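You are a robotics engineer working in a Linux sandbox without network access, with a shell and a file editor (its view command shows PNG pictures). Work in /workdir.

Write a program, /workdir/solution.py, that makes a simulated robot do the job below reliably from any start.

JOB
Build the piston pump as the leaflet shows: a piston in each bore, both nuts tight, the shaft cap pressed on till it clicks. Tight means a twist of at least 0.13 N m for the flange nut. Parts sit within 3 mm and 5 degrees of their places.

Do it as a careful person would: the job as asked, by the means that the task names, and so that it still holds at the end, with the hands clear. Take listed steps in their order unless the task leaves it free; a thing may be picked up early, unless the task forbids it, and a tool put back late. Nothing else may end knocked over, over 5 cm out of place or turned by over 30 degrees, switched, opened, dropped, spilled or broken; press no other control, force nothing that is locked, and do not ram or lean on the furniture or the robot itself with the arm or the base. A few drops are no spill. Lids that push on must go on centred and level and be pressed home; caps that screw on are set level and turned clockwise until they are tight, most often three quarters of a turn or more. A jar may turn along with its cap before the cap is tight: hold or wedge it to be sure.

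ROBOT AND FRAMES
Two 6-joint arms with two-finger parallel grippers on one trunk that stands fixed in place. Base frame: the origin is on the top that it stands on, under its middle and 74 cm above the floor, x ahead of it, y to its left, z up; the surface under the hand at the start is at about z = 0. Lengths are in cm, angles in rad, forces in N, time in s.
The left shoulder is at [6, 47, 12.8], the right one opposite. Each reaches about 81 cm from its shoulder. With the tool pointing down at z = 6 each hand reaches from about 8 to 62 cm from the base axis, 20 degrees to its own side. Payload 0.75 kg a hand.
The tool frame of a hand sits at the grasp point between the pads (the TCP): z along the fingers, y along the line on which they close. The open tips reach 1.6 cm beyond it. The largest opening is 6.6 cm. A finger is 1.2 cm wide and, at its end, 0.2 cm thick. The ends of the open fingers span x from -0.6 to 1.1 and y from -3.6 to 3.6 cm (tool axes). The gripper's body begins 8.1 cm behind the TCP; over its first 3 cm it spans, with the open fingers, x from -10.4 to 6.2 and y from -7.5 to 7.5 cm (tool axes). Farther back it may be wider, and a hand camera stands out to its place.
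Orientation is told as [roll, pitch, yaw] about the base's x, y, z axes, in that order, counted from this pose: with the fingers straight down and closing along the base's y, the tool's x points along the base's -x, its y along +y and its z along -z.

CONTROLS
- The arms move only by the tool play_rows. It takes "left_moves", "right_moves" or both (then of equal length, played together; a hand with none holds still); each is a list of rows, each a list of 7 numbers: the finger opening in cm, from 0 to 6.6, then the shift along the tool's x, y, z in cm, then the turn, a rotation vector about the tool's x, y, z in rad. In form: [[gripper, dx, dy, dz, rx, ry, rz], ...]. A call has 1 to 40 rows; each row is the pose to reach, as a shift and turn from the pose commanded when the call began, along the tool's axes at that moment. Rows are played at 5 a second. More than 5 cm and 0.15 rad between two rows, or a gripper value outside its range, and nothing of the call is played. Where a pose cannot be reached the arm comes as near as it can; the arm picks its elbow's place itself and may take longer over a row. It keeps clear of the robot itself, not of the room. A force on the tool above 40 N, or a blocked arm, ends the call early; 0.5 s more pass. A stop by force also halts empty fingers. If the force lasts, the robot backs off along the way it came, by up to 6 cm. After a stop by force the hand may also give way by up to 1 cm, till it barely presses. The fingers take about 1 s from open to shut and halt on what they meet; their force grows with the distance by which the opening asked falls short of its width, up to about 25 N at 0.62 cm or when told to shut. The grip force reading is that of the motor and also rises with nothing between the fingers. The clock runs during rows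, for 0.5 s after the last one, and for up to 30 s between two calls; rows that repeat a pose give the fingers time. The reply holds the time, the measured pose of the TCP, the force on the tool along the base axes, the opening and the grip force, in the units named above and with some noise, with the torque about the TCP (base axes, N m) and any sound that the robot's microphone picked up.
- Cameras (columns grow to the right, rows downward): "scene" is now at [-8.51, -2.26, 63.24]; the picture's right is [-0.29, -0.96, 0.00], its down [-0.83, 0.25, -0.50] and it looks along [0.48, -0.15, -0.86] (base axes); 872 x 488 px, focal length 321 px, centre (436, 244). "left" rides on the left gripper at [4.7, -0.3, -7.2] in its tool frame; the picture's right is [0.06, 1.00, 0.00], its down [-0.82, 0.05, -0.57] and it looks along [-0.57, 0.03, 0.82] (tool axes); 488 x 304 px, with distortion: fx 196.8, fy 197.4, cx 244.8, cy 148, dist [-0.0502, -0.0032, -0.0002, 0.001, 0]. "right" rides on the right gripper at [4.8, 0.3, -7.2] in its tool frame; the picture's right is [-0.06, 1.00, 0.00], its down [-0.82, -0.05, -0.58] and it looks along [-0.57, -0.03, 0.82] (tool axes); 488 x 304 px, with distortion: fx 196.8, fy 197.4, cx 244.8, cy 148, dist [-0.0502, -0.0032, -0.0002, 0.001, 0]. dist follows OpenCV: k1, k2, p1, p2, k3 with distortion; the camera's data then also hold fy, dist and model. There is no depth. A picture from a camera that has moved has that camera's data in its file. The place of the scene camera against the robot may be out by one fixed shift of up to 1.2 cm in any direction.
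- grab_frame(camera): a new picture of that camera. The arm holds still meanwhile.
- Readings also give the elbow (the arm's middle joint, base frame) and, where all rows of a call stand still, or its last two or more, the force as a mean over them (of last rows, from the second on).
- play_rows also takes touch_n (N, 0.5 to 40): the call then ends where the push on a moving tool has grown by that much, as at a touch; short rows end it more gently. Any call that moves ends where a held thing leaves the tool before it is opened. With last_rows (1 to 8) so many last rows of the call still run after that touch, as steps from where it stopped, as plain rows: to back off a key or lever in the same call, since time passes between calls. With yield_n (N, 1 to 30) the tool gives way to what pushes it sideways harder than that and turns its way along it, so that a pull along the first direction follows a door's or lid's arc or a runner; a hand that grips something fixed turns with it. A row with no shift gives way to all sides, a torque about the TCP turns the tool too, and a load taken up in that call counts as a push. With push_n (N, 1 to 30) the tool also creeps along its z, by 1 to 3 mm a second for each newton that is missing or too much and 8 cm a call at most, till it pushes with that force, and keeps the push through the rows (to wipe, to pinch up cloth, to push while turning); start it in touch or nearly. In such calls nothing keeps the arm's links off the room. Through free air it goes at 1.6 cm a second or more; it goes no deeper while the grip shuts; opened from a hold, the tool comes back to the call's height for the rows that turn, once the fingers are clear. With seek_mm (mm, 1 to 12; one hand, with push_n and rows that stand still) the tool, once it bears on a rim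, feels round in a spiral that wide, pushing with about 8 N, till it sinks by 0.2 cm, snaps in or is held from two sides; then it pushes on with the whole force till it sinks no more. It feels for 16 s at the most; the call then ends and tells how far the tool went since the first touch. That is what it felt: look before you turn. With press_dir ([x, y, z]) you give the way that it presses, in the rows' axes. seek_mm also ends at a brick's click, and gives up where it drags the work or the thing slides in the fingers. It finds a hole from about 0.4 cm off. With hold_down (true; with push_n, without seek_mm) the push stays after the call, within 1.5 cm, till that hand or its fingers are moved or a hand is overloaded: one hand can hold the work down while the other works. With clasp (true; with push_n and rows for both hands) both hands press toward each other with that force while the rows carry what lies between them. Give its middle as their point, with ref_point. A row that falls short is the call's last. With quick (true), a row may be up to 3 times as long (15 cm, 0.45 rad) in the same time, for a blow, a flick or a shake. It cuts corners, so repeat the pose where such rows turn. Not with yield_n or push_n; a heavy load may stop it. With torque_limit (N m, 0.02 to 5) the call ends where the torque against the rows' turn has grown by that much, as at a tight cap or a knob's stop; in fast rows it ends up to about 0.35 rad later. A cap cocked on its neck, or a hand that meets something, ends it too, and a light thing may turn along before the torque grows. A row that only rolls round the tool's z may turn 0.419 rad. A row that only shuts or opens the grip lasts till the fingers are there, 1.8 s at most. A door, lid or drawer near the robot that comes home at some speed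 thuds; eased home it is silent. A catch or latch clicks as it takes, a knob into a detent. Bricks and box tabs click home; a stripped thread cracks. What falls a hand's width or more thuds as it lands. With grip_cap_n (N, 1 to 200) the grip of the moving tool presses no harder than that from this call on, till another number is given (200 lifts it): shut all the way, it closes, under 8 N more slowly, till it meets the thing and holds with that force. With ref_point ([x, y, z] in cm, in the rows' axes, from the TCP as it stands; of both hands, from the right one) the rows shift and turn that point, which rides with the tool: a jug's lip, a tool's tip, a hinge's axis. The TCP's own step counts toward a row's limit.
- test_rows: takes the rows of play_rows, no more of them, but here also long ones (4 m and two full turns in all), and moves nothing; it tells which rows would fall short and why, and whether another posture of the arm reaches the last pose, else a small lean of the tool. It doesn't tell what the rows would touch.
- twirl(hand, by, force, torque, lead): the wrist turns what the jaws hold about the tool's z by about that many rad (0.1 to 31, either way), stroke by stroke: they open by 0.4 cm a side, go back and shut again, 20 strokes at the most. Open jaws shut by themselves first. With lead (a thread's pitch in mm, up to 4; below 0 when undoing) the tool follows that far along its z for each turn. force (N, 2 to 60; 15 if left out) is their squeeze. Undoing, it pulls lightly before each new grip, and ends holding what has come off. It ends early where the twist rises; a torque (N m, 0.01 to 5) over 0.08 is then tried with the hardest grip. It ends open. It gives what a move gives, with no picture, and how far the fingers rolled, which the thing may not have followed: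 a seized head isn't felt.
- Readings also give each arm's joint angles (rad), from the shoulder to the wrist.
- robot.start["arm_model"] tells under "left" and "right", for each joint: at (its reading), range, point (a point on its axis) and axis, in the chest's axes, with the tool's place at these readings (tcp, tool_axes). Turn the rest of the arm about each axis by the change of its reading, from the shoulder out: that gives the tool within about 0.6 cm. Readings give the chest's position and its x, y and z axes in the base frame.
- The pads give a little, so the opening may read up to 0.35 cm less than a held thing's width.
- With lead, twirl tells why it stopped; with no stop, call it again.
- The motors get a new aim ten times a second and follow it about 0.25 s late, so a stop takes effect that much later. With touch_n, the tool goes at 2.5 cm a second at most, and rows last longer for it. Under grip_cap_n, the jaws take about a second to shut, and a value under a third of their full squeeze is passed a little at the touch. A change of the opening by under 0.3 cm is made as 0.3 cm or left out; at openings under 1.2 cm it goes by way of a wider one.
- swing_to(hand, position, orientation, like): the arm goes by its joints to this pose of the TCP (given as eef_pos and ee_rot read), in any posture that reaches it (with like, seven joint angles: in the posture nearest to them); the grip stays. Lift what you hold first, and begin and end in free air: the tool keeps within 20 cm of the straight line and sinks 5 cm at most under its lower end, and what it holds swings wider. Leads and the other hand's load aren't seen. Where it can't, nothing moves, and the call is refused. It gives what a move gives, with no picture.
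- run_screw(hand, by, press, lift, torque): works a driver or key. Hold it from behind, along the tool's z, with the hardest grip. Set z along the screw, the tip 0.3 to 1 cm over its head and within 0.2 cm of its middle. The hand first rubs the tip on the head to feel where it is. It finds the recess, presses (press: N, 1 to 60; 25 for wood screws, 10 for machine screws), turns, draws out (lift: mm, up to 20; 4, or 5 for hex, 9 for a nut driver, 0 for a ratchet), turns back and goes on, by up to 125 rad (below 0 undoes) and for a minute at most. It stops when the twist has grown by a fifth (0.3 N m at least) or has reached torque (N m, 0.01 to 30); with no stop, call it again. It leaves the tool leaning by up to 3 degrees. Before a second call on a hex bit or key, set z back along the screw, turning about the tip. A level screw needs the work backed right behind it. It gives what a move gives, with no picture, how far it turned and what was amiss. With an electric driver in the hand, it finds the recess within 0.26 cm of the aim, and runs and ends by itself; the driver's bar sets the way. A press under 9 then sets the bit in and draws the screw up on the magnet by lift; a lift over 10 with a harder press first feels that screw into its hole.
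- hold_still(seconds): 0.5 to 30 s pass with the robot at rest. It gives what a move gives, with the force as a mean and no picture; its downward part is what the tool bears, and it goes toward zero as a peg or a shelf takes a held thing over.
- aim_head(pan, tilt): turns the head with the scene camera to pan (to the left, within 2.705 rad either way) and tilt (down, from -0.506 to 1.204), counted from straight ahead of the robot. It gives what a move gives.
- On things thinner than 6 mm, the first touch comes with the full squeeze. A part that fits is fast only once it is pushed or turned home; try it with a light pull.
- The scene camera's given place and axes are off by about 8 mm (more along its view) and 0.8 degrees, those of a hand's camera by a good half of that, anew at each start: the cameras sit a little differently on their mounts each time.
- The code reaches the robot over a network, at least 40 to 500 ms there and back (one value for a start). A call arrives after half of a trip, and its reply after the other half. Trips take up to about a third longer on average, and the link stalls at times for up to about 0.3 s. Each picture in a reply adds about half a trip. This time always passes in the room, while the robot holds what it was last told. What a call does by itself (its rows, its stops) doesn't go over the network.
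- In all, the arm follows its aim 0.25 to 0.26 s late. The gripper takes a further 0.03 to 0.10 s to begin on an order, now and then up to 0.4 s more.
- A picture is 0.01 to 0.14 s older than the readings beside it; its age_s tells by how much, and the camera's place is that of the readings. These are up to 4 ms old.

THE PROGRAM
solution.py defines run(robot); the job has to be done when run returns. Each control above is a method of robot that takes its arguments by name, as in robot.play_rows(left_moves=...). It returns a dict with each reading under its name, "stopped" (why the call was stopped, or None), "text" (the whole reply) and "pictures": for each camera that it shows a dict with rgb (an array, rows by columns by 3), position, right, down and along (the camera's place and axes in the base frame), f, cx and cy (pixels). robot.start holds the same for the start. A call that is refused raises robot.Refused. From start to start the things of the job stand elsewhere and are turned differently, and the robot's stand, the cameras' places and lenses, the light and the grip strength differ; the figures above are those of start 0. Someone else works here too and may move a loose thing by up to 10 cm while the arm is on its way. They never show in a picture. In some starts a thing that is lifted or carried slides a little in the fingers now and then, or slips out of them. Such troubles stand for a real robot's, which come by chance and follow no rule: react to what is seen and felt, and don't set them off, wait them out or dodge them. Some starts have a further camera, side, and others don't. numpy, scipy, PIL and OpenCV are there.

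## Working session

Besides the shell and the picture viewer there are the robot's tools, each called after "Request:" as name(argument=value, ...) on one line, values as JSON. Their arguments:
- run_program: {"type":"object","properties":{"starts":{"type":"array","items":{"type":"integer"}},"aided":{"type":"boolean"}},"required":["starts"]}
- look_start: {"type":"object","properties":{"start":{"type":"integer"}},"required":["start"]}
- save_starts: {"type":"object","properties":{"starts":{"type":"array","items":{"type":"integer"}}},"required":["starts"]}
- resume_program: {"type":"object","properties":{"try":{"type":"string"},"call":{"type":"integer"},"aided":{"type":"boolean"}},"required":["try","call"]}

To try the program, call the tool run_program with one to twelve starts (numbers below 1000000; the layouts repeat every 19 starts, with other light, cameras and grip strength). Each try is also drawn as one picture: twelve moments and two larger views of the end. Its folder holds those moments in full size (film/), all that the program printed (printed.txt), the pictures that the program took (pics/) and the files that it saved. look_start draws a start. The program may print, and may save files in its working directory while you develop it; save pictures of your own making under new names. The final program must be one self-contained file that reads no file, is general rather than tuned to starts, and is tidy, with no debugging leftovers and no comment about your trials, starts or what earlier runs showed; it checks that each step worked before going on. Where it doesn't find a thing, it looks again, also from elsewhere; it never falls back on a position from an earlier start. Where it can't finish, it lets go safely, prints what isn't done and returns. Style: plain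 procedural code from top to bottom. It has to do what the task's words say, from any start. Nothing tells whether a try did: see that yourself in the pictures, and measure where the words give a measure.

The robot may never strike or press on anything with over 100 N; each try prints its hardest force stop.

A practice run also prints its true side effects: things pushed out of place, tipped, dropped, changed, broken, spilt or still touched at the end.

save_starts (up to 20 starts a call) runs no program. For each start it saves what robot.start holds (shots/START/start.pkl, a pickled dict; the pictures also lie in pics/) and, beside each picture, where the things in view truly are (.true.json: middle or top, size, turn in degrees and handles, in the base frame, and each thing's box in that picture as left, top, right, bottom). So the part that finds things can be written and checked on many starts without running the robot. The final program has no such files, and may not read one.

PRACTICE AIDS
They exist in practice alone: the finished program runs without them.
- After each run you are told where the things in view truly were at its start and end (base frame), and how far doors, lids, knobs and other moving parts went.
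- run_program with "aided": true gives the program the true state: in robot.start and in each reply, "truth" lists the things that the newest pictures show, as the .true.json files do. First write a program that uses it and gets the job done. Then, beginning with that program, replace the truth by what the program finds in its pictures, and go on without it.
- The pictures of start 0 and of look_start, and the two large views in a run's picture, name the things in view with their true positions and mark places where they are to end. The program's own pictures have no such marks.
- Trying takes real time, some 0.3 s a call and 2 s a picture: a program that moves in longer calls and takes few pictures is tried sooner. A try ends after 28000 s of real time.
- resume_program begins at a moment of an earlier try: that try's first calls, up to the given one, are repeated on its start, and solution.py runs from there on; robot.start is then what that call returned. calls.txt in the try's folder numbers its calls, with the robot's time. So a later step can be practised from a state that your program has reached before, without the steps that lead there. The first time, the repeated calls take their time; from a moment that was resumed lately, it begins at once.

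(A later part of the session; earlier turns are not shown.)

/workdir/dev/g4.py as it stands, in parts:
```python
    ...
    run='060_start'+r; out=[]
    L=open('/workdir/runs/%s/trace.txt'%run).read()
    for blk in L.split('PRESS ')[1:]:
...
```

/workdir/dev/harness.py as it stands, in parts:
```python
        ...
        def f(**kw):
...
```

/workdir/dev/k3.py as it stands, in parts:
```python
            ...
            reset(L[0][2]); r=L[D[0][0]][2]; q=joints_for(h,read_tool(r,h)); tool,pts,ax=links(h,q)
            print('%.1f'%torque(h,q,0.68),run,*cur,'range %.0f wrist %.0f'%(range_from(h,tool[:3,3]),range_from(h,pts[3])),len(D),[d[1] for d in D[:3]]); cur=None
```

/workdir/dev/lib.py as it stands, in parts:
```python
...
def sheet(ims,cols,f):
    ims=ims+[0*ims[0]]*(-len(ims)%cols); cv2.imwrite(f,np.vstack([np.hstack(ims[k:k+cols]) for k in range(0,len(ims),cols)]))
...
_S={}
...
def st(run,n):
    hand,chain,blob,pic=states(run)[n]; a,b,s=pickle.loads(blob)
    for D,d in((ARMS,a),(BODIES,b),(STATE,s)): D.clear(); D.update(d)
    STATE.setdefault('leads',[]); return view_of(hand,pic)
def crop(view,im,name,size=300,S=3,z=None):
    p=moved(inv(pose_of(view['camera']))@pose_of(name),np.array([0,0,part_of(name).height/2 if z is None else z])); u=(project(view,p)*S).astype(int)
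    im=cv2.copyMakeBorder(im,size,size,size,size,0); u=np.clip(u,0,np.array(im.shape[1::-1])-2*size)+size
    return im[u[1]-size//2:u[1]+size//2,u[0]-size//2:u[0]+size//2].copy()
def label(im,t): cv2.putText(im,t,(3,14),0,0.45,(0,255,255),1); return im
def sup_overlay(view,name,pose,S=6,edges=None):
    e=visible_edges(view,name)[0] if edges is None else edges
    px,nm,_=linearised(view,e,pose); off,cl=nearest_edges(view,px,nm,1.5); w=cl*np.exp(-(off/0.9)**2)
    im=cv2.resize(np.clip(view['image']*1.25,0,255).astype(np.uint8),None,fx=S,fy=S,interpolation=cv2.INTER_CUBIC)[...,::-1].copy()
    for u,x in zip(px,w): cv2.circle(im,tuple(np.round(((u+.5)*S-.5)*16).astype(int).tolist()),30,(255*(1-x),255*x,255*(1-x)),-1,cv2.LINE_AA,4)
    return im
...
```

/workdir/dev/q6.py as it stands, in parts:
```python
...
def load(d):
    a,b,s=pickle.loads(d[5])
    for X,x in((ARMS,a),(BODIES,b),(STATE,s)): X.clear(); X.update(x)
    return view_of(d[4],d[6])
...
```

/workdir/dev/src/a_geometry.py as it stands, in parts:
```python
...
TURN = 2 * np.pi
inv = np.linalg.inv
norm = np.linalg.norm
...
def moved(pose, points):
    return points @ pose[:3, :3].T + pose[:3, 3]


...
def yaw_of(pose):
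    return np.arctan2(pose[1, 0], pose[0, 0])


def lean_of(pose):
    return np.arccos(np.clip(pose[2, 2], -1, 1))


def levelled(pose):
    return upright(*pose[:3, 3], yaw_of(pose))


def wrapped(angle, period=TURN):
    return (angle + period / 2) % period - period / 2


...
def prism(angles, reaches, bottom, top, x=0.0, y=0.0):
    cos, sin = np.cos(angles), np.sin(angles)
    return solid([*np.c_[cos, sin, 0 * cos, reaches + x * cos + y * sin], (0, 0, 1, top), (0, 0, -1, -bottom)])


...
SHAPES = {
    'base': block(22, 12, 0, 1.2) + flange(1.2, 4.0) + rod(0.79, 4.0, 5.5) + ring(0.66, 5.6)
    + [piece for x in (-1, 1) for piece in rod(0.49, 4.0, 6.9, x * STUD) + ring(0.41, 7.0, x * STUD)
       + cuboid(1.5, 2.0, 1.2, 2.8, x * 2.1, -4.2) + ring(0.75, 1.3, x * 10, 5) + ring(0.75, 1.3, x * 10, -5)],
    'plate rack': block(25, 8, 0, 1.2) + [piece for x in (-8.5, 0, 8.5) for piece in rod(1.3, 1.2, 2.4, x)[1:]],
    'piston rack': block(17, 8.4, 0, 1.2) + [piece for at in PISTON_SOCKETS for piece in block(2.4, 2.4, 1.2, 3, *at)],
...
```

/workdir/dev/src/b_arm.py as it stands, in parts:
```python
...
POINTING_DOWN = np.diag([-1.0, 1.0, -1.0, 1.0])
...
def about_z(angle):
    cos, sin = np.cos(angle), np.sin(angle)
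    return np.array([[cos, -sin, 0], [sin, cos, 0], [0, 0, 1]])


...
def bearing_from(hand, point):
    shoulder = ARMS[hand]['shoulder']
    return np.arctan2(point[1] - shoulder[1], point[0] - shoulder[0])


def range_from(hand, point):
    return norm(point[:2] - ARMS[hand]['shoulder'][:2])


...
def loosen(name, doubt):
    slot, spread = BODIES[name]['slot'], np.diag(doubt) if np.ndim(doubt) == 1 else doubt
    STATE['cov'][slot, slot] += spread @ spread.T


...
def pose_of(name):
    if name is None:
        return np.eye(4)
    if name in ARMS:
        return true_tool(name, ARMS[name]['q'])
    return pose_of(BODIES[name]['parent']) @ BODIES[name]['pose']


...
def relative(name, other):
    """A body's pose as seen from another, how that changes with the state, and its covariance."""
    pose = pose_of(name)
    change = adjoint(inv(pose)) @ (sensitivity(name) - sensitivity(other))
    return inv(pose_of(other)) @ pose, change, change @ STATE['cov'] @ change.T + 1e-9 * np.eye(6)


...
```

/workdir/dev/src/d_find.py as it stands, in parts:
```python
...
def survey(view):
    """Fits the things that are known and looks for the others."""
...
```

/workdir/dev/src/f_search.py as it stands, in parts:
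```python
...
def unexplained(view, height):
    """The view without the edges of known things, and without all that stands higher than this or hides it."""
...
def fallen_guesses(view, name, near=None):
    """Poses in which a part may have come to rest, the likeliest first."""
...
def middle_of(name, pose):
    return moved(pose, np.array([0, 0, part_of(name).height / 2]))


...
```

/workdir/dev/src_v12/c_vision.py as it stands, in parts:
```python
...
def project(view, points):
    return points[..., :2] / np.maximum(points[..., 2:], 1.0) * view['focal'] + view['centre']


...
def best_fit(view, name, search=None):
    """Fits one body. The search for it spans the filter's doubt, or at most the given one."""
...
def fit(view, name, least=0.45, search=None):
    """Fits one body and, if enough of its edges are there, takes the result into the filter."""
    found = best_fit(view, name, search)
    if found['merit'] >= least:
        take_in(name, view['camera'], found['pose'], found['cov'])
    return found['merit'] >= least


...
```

```bash
cd /workdir/dev; cat > v2.py <<'E'
from lib import *
import lib
def states(run):
    if run not in lib._S: lib._S.clear(); lib._S[run]=pickle.load(open('/workdir/runs/%s/states_r.pkl'%run,'rb'))
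    return lib._S[run]
def annulus(inner,outer,bottom,top):
    pieces=[]
    for a in np.arange(8)*TURN/8:
        angles=a+np.array([np.pi,-0.26,0,0.26,TURN/4+TURN/16,-TURN/4-TURN/16])
        pieces+=prism(angles,np.array([-inner,outer,outer,outer,0,0]),bottom,top)
    return pieces
old=SHAPES['retainer']
new=[p for p in old if p[0]!='solid']+annulus(1.325,2.85,0,0.4)
ims=[]
for s in (78,79,83,84,88,89,90,94,80,82,85,86):
    run='067_start%d'%s; S=states(run); print(run)
    for n,(hand,chain,_,_) in S.items():
        if chain[0][0]=='check_hold' and chain[0][1]['name']=='retainer' and chain[1][0] in('put','insert'):
            v=st(run,n); SHAPES['retainer']=new
            fit(v,'base',.5); fit(v,'barrel',.5)
            p0,_,c0=relative('collar',v['camera']); f=best_fit(v,'collar')
            if 'pose' in f:
                d=(pose_of(v['camera'])@f['pose']-pose_of('collar'))[:3,3]; R=levelled(pose_of(hand)@POINTING_DOWN)[:3,:3]
                print('  ',n,chain[1][0],'h %.2f'%(relative('retainer','barrel')[0][2,3]-5.4),'merit %.2f share %.2f'%(f['merit'],f['share']),R.T@d,'sd0',np.sqrt(np.diag(c0))[:3],'sd',np.sqrt(np.diag(f['cov']))[:3])
                if chain[1][0]=='put' and chain[0][1]['share']==0.25 and relative('retainer','barrel')[0][2,3]<7.5:
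                    im=sup_overlay(v,'collar',f['pose'],5); ims.append(label(crop(v,im,'retainer',400,5),'%d %d'%(s,n)))
            else: print('  ',n,'none')
sheet(ims,4,'/tmp/a.jpg')
E
python3 v2.py
```

```text
067_start78
   113 put h 3.22 merit 0.77 share 0.33 [ 0.009 -0.018  0.027] sd0 [0.011 0.011 0.023] sd [0.008 0.008 0.017]
   115 put h 1.00 merit 0.62 share 0.42 [-0.028  0.01   0.01 ] sd0 [0.025 0.015 0.023] sd [0.011 0.008 0.018]
   118 insert h -0.38 merit 0.75 share 0.57 [-0.021  0.023 -0.012] sd0 [0.011 0.01  0.022] sd [0.008 0.007 0.011]
067_start79
   110 none
   112 put h 0.94 merit 0.61 share 0.23 [ 0.004 -0.019  0.029] sd0 [0.01  0.011 0.023] sd [0.01  0.007 0.011]
   117 insert h -0.36 merit 0.71 share 0.58 [-0.001  0.031 -0.004] sd0 [0.01  0.011 0.023] sd [0.009 0.006 0.009]
067_start83
   127 put h 3.11 merit 0.66 share 0.26 [ 0.024 -0.043  0.076] sd0 [0.011 0.011 0.025] sd [0.007 0.01  0.02 ]
   129 put h 0.99 merit 0.64 share 0.21 [-0.    -0.006 -0.022] sd0 [0.008 0.009 0.017] sd [0.007 0.009 0.011]
   133 insert h -0.35 merit 0.68 share 0.56 [ 0.003  0.007 -0.07 ] sd0 [0.008 0.009 0.017] sd [0.006 0.009 0.009]
067_start84
   124 put h 3.28 merit 0.43 share 0.34 [-0.025  0.037 -0.056] sd0 [0.012 0.011 0.022] sd [0.009 0.008 0.016]
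   126 put h 1.02 merit 0.46 share 0.36 [0.005 0.019 0.001] sd0 [0.011 0.01  0.021] sd [0.008 0.007 0.012]
   132 insert h 0.01 merit 0.52 share 0.43 [ 0.034 -0.037  0.01 ] sd0 [0.02  0.013 0.023] sd [0.01  0.008 0.018]
   134 insert h 1.03 merit 0.49 share 0.43 [-0.005 -0.001 -0.004] sd0 [0.012 0.013 0.022] sd [0.008 0.007 0.013]
   139 insert h -0.19 merit 0.58 share 0.54 [ 0.048 -0.043  0.107] sd0 [0.013 0.013 0.022] sd [0.008 0.007 0.013]
   141 insert h 1.11 merit 0.67 share 0.50 [ 0.081 -0.056  0.05 ] sd0 [0.032 0.03  0.022] sd [0.011 0.007 0.017]
   146 insert h -0.37 merit 0.68 share 0.53 [ 0.003 -0.022  0.085] sd0 [0.036 0.03  0.024] sd [0.008 0.007 0.015]
067_start88
   111 put h 3.33 merit 0.59 share 0.43 [ 0.031 -0.007  0.051] sd0 [0.012 0.011 0.023] sd [0.008 0.009 0.018]
   113 put h 1.00 merit 0.54 share 0.21 [-0.001 -0.007 -0.009] sd0 [0.008 0.009 0.017] sd [0.007 0.009 0.011]
   119 insert h -0.36 merit 0.72 share 0.57 [-0.005 -0.015 -0.015] sd0 [0.008 0.009 0.016] sd [0.006 0.008 0.008]
067_start89
   105 none
   107 put h 1.06 merit 0.43 share 0.26 [-0.002  0.015 -0.02 ] sd0 [0.011 0.01  0.021] sd [0.009 0.008 0.012]
   112 insert h -0.03 merit 0.50 share 0.31 [-0.005  0.008 -0.025] sd0 [0.011 0.009 0.021] sd [0.009 0.007 0.009]
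   114 insert h 0.97 merit 0.56 share 0.20 [0.003 0.015 0.005] sd0 [0.011 0.01  0.021] sd [0.009 0.008 0.011]
   121 insert h -0.39 merit 0.80 share 0.57 [ 0.016 -0.021  0.057] sd0 [0.011 0.01  0.021] sd [0.008 0.007 0.008]
067_start90
   108 put h 3.23 merit 0.63 share 0.23 [ 0.025 -0.022  0.058] sd0 [0.011 0.011 0.025] sd [0.01  0.007 0.02 ]
   110 put h 1.07 merit 0.50 share 0.22 [ 0.    -0.001 -0.048] sd0 [0.009 0.008 0.017] sd [0.009 0.006 0.01 ]
   115 insert h -0.31 merit 0.73 share 0.57 [ 0.003  0.004 -0.064] sd0 [0.009 0.008 0.018] sd [0.008 0.005 0.007]
067_start94
   105 put h 3.14 merit 0.50 share 0.28 [0.012 0.04  0.046] sd0 [0.012 0.01  0.024] sd [0.009 0.009 0.017]
   107 put h 0.98 merit 0.52 share 0.35 [-0.008 -0.008 -0.03 ] sd0 [0.011 0.01  0.023] sd [0.007 0.008 0.013]
   114 insert h -0.09 merit 0.70 share 0.47 [-0.018  0.039 -0.006] sd0 [0.012 0.01  0.023] sd [0.007 0.008 0.012]
   116 insert h 1.03 merit 0.54 share 0.38 [0.008 0.032 0.029] sd0 [0.012 0.01  0.024] sd [0.008 0.008 0.014]
   120 insert h -0.12 merit 0.63 share 0.48 [-0.019  0.062  0.027] sd0 [0.016 0.013 0.024] sd [0.008 0.009 0.014]
   122 insert h 1.14 merit 0.64 share 0.38 [0.022 0.047 0.076] sd0 [0.013 0.011 0.024] sd [0.007 0.008 0.014]
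   125 insert h -0.39 merit 0.70 share 0.55 [-0.005  0.026  0.04 ] sd0 [0.013 0.011 0.024] sd [0.007 0.008 0.012]
067_start80
   151 put h 3.23 merit 0.80 share 0.28 [0.028 0.011 0.074] sd0 [0.012 0.01  0.024] sd [0.008 0.008 0.016]
   153 put h 0.86 merit 0.78 share 0.39 [-0.002 -0.002 -0.003] sd0 [0.012 0.01  0.025] sd [0.009 0.007 0.014]
   161 insert h -0.06 merit 0.75 share 0.42 [ 0.001  0.008 -0.003] sd0 [0.013 0.01  0.024] sd [0.008 0.007 0.016]
   163 insert h 1.07 merit 0.76 share 0.38 [0.015 0.001 0.05 ] sd0 [0.014 0.011 0.024] sd [0.009 0.007 0.016]
   167 insert h -0.07 merit 0.70 share 0.42 [-0.003 -0.003 -0.007] sd0 [0.014 0.012 0.024] sd [0.009 0.007 0.018]
   169 insert h 1.06 merit 0.80 share 0.41 [ 0.    -0.008  0.02 ] sd0 [0.015 0.012 0.024] sd [0.009 0.007 0.016]
   173 insert h -0.19 merit 0.73 share 0.48 [-0.005 -0.001  0.011] sd0 [0.013 0.011 0.024] sd [0.008 0.007 0.013]
   175 insert h 1.08 merit 0.74 share 0.37 [ 0.009 -0.007  0.054] sd0 [0.014 0.011 0.024] sd [0.009 0.007 0.015]
   179 insert h -0.22 merit 0.52 share 0.62 [0.001 0.008 0.028] sd0 [0.015 0.013 0.024] sd [0.009 0.008 0.016]
   181 insert h 1.01 merit 0.80 share 0.42 [ 0.01  -0.     0.036] sd0 [0.015 0.013 0.024] sd [0.008 0.007 0.017]
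067_start82
   167 put h 3.05 merit 0.77 share 0.16 [-0.001 -0.002 -0.005] sd0 [0.01 0.01 0.02] sd [0.01  0.009 0.018]
   169 put h 1.03 merit 0.56 share 0.31 [-0.005 -0.001 -0.009] sd0 [0.01  0.009 0.019] sd [0.009 0.008 0.014]
   176 insert h -0.22 merit 0.67 share 0.57 [-0.007  0.017 -0.   ] sd0 [0.012 0.013 0.02 ] sd [0.01  0.008 0.013]
   178 insert h 0.95 merit 0.57 share 0.33 [-0.006 -0.011 -0.031] sd0 [0.01  0.01  0.019] sd [0.009 0.008 0.014]
   183 insert h -0.42 merit 0.64 share 0.56 [-0.043 -0.025 -0.004] sd0 [0.013 0.015 0.02 ] sd [0.01  0.008 0.013]
067_start85
   171 put h 3.09 merit 0.66 share 0.23 [ 0.036 -0.027  0.089] sd0 [0.012 0.01  0.024] sd [0.009 0.007 0.018]
   173 put h 0.79 merit 0.73 share 0.24 [-0.     0.005 -0.042] sd0 [0.009 0.008 0.017] sd [0.008 0.006 0.009]
   180 insert h -0.34 merit 0.80 share 0.57 [ 0.001  0.001 -0.063] sd0 [0.008 0.008 0.016] sd [0.008 0.005 0.007]
067_start86
   139 put h 2.89 merit 0.43 share 0.30 [ 0.03  -0.024  0.052] sd0 [0.013 0.01  0.022] sd [0.008 0.008 0.016]
   141 put h 0.77 merit 0.69 share 0.35 [-0.064 -0.002 -0.026] sd0 [0.026 0.015 0.023] sd [0.011 0.007 0.019]
   145 insert h -0.20 merit 0.65 share 0.55 [-0.106 -0.002 -0.007] sd0 [0.026 0.015 0.024] sd [0.009 0.007 0.014]
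   159 put h 2.69 merit 0.57 share 0.30 [-0.049 -0.046 -0.011] sd0 [0.037 0.03  0.027] sd [0.012 0.009 0.024]
   161 put h 0.74 merit 0.62 share 0.39 [ 0.032 -0.086  0.071] sd0 [0.015 0.017 0.023] sd [0.009 0.007 0.015]
   165 insert h -0.17 merit 0.46 share 0.56 [ 0.014 -0.114  0.029] sd0 [0.015 0.014 0.023] sd [0.008 0.007 0.012]
   167 insert h 0.99 merit 0.46 share 0.33 [-0.011 -0.    -0.03 ] sd0 [0.012 0.011 0.023] sd [0.008 0.007 0.013]
   172 insert h -0.36 merit 0.74 share 0.57 [ 0.039 -0.049  0.072] sd0 [0.015 0.014 0.023] sd [0.009 0.007 0.011]
```

View /tmp/a.jpg

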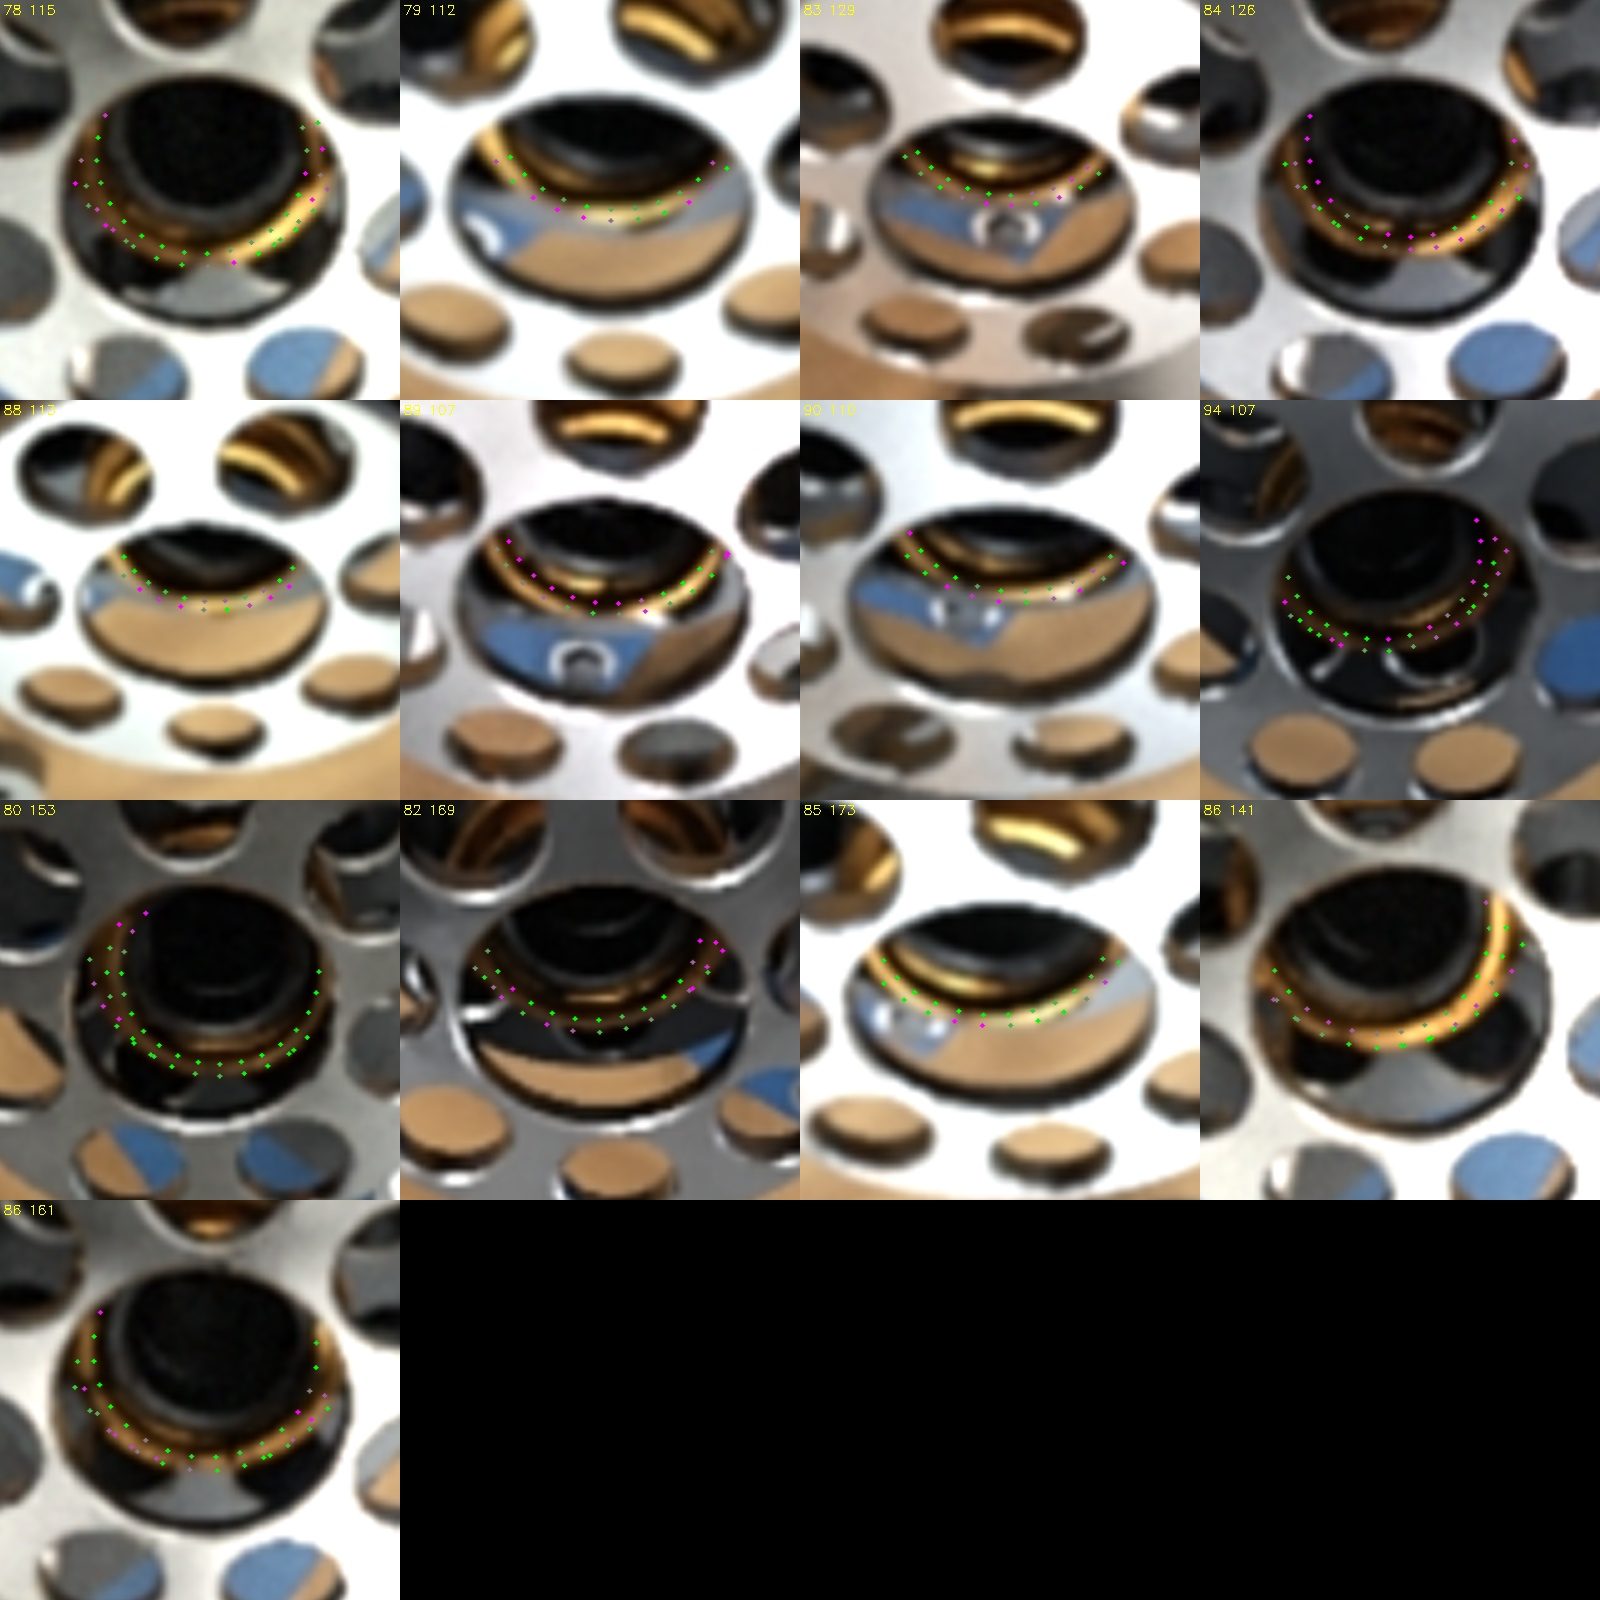

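```bash
cd /workdir/dev; cat > v3.py <<'E'
from lib import *
import lib
def states(run):
    if run not in lib._S: lib._S.clear(); lib._S[run]=pickle.load(open('/workdir/runs/%s/states_r.pkl'%run,'rb'))
    return lib._S[run]
def annulus(inner,outer,bottom,top):
    pieces=[]
    for a in np.arange(8)*TURN/8:
        angles=a+np.array([np.pi,-0.26,0,0.26,TURN/4+TURN/16,-TURN/4-TURN/16])
        pieces+=prism(angles,np.array([-inner,outer,outer,outer,0,0]),bottom,top)
    return pieces
SHAPES['retainer']=[p for p in SHAPES['retainer'] if p[0]!='solid']+annulus(1.325,2.85,0,0.4)
for s in (78,79,83,84,88,89,90,94,80,82,85,86):
    run='067_start%d'%s; S=states(run); print(run); L=open('/workdir/runs/%s/trace.txt'%run).read().split('\n')
    for n,(hand,chain,_,_) in S.items():
        if chain[0][0]=='check_hold' and chain[0][1]['name']=='retainer' and chain[1][0] in('insert',) and chain[0][1]['share']==0.5:
            v=st(run,n)
            def rep():
                R=about_z(bearing_from(hand,pose_of('collar')[:3,3])); d=R.T@(pose_of('retainer')-pose_of('collar'))[:3,3]-(0,0,1.4)
                return d*10, R.T@pose_of('retainer')[:3,2]
            a=rep()
            loosen('retainer',(0.05,0.05,0.05,0.02,0.02,0.02)); loosen('collar',(0.05,0.05,0.01,0.002,0.002,0)); fit(v,'base',.5); fit(v,'barrel',.5); fit(v,'retainer'); fit(v,'collar')
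            b=rep(); dl=[l for l in L if l.strip().startswith('dive %d '%(n-2)) or l.strip().startswith('dive %d '%(n-1))]
            print('  ',n,hand,'range %.0f'%range_from(hand,pose_of('collar')[:3,3]),'head %.1f tilt %.2f'%(wrapped(yaw_of(pose_of(hand)@POINTING_DOWN)-bearing_from(hand,pose_of('collar')[:3,3])),lean_of(pose_of(hand)@POINTING_DOWN)),'pred',a[0].round(1),'seen',b[0].round(1),b[1][:2].round(3),dl[-1].split('rot')[0].split(None,2)[2])
E
python3 v3.py
```

```text
067_start78
   118 left range 50 head -0.0 tilt 0.02 pred [ 0.1  1.  -4.2] seen [ 0.6  0.5 -4.3] [-0.001 -0.005] [0.5 0.8 0.6] 
067_start79
   117 left range 56 head 0.3 tilt 0.30 pred [-0.3  0.3 -3.3] seen [-0.3  0.1 -3.3] [ 0.003 -0.004] [-0.1  0.3  4.1] 
067_start83
   133 left range 57 head 0.1 tilt 0.30 pred [ 0.2  0.5 -4.3] seen [ 0.7  0.5 -4.1] [-0.006 -0.004] [0.3 0.4 1. ] 
067_start84
   132 left range 48 head -0.2 tilt 0.01 pred [-0.9  0.7  0.3] seen [-1.8  1.6  0.2] [-0.019 -0.   ] [-1.1  0.7  4.5] 
   139 left range 48 head -0.2 tilt 0.02 pred [-1.1 -0.3 -1.7] seen [-1.5  0.4 -2.1] [-0.134  0.017] [ 0.4 -0.4  2.5] 
   146 left range 48 head -0.2 tilt 0.19 pred [ 0.9 -0.4 -3.6] seen [ 0.6 -0.1 -4.3] [-0.02  -0.006] [ 0.2 -0.4  0.5] 
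067_start88
   119 left range 57 head 0.3 tilt 0.31 pred [ 0.9 -0.6 -4.1] seen [ 0.7 -0.1 -3.7] [ 0.003 -0.003] [ 0.3 -0.2  1.6] 
067_start89
   112 left range 57 head 0.0 tilt 0.31 pred [ 1.9  0.5 -0.1] seen [ 2.8  1.  -0.1] [-0.     0.001] [2.  0.7 4.6] 
   121 left range 57 head 0.0 tilt 0.31 pred [ 0.3  0.3 -3.6] seen [-0.3  0.1 -3.9] [-0.006 -0.007] [1.5 0.4 4.3] 
067_start90
   115 left range 57 head 0.0 tilt 0.31 pred [ 0.3  0.8 -4.1] seen [ 0.9  0.4 -4. ] [-0.007 -0.005] [0.5 0.7 1.3] 
067_start94
   114 right range 46 head -0.1 tilt 0.02 pred [-0.6 -0.  -1.2] seen [-0.2 -0.9 -1.7] [-0.029  0.002] [-0.7 -0.3  3.5] 
   120 right range 46 head -0.1 tilt 0.04 pred [-0.9  0.4 -1.4] seen [-0.5 -0.7 -1.9] [-0.031 -0.005] [0.5 0.1 3.4] 
   125 right range 46 head -0.1 tilt 0.08 pred [ 0.  -0.1 -4.2] seen [ 0.1 -0.4 -4.9] [-0.001 -0.003] [-0.6 -0.2  0.4] 
067_start80
   161 right range 48 head -0.2 tilt 0.02 pred [-3.1 -2.3 -0.5] seen [-3.  -2.8 -0.7] [-0.012 -0.001] [-1.4 -0.5  4.1] 
   167 right range 48 head -0.2 tilt 0.02 pred [-3.5 -1.7 -0.8] seen [-3.5 -1.9 -0.5] [-0.013 -0.001] [-0.1  0.1  3.8] 
   173 right range 48 head -0.2 tilt 0.02 pred [-0.9 -0.7 -1.9] seen [-1.2 -1.  -1.4] [-0.041 -0.017] [-0.   1.4  3.8] 
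   179 right range 48 head -0.3 tilt 0.06 pred [-3.  -0.9 -2. ] seen [-2.6 -1.2 -1.3] [-0.046 -0.013] [-0.6  0.   2.5] 
067_start82
   176 right range 54 head -0.1 tilt 0.15 pred [ 0.1 -1.5 -2.8] seen [ 0.1 -1.3 -1.8] [-0.017 -0.037] [ 0.1 -1.2  2.4] 
   183 right range 54 head -0.1 tilt 0.15 pred [-1.2 -0.3 -5.2] seen [-0.3 -0.2 -5. ] [-0.011 -0.002] [ 0.1 -0.5  2.6] 
067_start85
   180 left range 56 head 0.2 tilt 0.30 pred [ 0.3  0.2 -4. ] seen [ 1.   0.2 -3.9] [ 0.012 -0.001] [0.7 0.1 1. ] 
067_start86
   145 left range 48 head -0.2 tilt 0.02 pred [-0.3 -0.1 -1.8] seen [ 0.8 -0.2 -2.4] [ 0.112 -0.032] [-0.5 -0.2  3. ] 
   165 left range 48 head -0.0 tilt 0.01 pred [ 0.2  0.3 -1.5] seen [ 1.2 -0.1 -2. ] [ 0.146 -0.01 ] [0.5 0.3 3.9] 
   172 left range 48 head -0.0 tilt 0.15 pred [-1.7 -0.5 -3.8] seen [-0.5 -0.3 -3.5] [0.008 0.002] [-0.4 -0.1  1. ] 
```

```bash
cd /workdir/dev; cat > v4.py <<'E'
from lib import *
ims=[]; truth=np.array([22.9,-2.8,2.0])
for n in sorted(states('067_start80')):
    if n<190: continue
    v=st('067_start80',n); survey(v)
    u=project(v,moved(inv(pose_of(v['camera'])),truth))
    if not(30<u[0]<510 and 20<u[1]<315): continue
    g=fallen_guesses(v,'retainer'); gn=fallen_guesses(v,'retainer',truth)
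    print(n,'dist %.0f'%norm(pose_of(v['camera'])[:3,3]-truth),[(round(s,2),middle_of('retainer',p).round(1).tolist(),round(lean_of(p),2)) for s,p in g[:2]],'| near',[(round(s,2),middle_of('retainer',p).round(1).tolist(),round(lean_of(p),2)) for s,p in gn[:2]])
    if len(ims)<12:
        b=unexplained(v,1.9); b2=unexplained(v,4.7)
        im=np.clip(v['image'],0,255).astype(np.uint8)[...,::-1]; m=np.dstack([norm(b['fields'][0],axis=2),norm(b2['fields'][0],axis=2),norm(v['fields'][0],axis=2)])
        for x in (im,(m*255).astype(np.uint8)):
            x=cv2.copyMakeBorder(x,60,60,60,60,0); a,c=u.astype(int)+60; ims.append(label(cv2.resize(x[c-50:c+50,a-50:a+50],None,fx=4,fy=4,interpolation=cv2.INTER_CUBIC),str(n)))
sheet(ims,4,'/tmp/a.jpg')
E
python3 v4.py
```

```text
190 dist 21 [(np.float64(0.16), [22.6, -2.6, 1.2], np.float64(0.35)), (np.float64(0.15), [21.9, -4.0, 1.2], np.float64(0.35))] | near [(np.float64(0.16), [22.6, -2.6, 1.2], np.float64(0.35)), (np.float64(0.15), [21.9, -4.0, 1.2], np.float64(0.35))]
194 dist 33 [(np.float64(0.16), [-10.4, -6.8, 4.2], np.float64(0.35)), (np.float64(0.16), [22.1, -3.6, 1.2], np.float64(0.35))] | near [(np.float64(0.16), [22.1, -3.6, 1.2], np.float64(0.35)), (np.float64(0.14), [23.9, -2.3, 0.2], np.float64(0.0))]
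196 dist 31 [(np.float64(0.24), [22.8, -3.2, 2.0], np.float64(0.7)), (np.float64(0.2), [22.6, -2.8, 1.2], np.float64(0.35))] | near [(np.float64(0.24), [22.8, -3.2, 2.0], np.float64(0.7)), (np.float64(0.2), [22.6, -2.8, 1.2], np.float64(0.35))]
198 dist 35 [(np.float64(0.15), [-10.8, -6.7, 4.2], np.float64(0.35)), (np.float64(0.14), [-10.8, -6.5, 3.2], np.float64(0.0))] | near [(np.float64(0.14), [22.1, -3.5, 1.2], np.float64(0.35)), (np.float64(0.12), [21.5, -3.9, 2.4], np.float64(0.35))]
200 dist 31 [(np.float64(0.18), [22.5, -2.4, 1.2], np.float64(0.35)), (np.float64(0.15), [22.1, -2.5, 2.4], np.float64(0.35))] | near [(np.float64(0.18), [22.5, -2.4, 1.2], np.float64(0.35)), (np.float64(0.15), [22.1, -2.5, 2.4], np.float64(0.35))]
202 dist 39 [(np.float64(0.17), [22.3, -3.0, 1.2], np.float64(0.35)), (np.float64(0.15), [-8.5, -12.0, 3.2], np.float64(0.0))] | near [(np.float64(0.17), [22.3, -3.0, 1.2], np.float64(0.35)), (np.float64(0.15), [21.9, -3.9, 2.4], np.float64(0.35))]
204 dist 45 [(np.float64(0.2), [22.6, -2.9, 1.2], np.float64(0.35)), (np.float64(0.19), [7.1, 32.0, 1.2], np.float64(0.35))] | near [(np.float64(0.2), [22.6, -2.9, 1.2], np.float64(0.35)), (np.float64(0.18), [22.9, -2.6, 0.2], np.float64(0.0))]
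206 dist 54 [(np.float64(0.14), [22.0, -3.0, 1.2], np.float64(0.35)), (np.float64(0.13), [22.5, -2.6, 0.2], np.float64(0.0))] | near [(np.float64(0.14), [22.0, -3.0, 1.2], np.float64(0.35)), (np.float64(0.13), [22.5, -2.6, 0.2], np.float64(0.0))]
221 dist 57 [(np.float64(0.21), [22.8, -3.0, 2.0], np.float64(0.7)), (np.float64(0.18), [42.5, -67.7, 0.2], np.float64(0.0))] | near [(np.float64(0.21), [22.8, -3.0, 2.0], np.float64(0.7)), (np.float64(0.15), [22.3, -4.7, 3.2], np.float64(0.7))]
223 dist 51 [(np.float64(0.16), [-10.6, -7.1, 3.2], np.float64(0.0)), (np.float64(0.16), [61.0, -50.9, 0.2], np.float64(0.0))] | near [(np.float64(0.16), [22.8, -3.3, 2.0], np.float64(0.7)), (np.float64(0.14), [23.6, -2.6, 1.2], np.float64(0.35))]
225 dist 51 [(np.float64(0.16), [-12.9, -25.1, 4.2], np.float64(0.35)), (np.float64(0.16), [-12.9, -25.1, 3.2], np.float64(0.0))] | near [(np.float64(0.1), [21.9, -2.1, 1.2], np.float64(0.35)), (np.float64(0.1), [21.4, -3.2, 2.0], np.float64(0.7))]
227 dist 43 [(np.float64(0.24), [22.7, -3.0, 2.0], np.float64(0.7)), (np.float64(0.21), [22.7, -3.5, 3.2], np.float64(0.7))] | near [(np.float64(0.24), [22.7, -3.0, 2.0], np.float64(0.7)), (np.float64(0.21), [22.7, -3.5, 3.2], np.float64(0.7))]
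234 dist 46 [(np.float64(0.17), [8.2, -39.3, 1.2], np.float64(0.35)), (np.float64(0.16), [1.6, 0.6, 4.2], np.float64(0.35))] | near [(np.float64(0.16), [22.2, -1.8, 1.2], np.float64(0.35)), (np.float64(0.16), [22.5, -2.2, 0.2], np.float64(0.0))]
236 dist 57 [(np.float64(0.14), [2.1, 0.5, 4.2], np.float64(0.35)), (np.float64(0.14), [1.8, 0.1, 3.2], np.float64(0.0))] | near []
244 dist 61 [(np.float64(0.17), [20.6, 10.1, 0.2], np.float64(0.0)), (np.float64(0.16), [67.5, 44.5, 0.2], np.float64(0.0))] | near [(np.float64(0.11), [22.2, -1.3, 1.2], np.float64(0.35)), (np.float64(0.11), [22.8, -1.4, 2.0], np.float64(0.7))]
246 dist 54 [(np.float64(0.18), [1.5, 0.0, 3.2], np.float64(0.0)), (np.float64(0.17), [58.1, 45.3, 0.2], np.float64(0.0))] | near []
248 dist 54 [(np.float64(0.18), [2.0, 3.3, 0.2], np.float64(0.0)), (np.float64(0.16), [1.9, 0.5, 5.0], np.float64(0.7))] | near []
250 dist 45 [(np.float64(0.17), [57.1, 14.3, 2.0], np.float64(0.7)), (np.float64(0.16), [65.2, 28.4, 0.2], np.float64(0.0))] | near [(np.float64(0.14), [22.2, -3.3, 1.2], np.float64(0.35)), (np.float64(0.12), [22.2, -2.7, 2.4], np.float64(0.35))]
```

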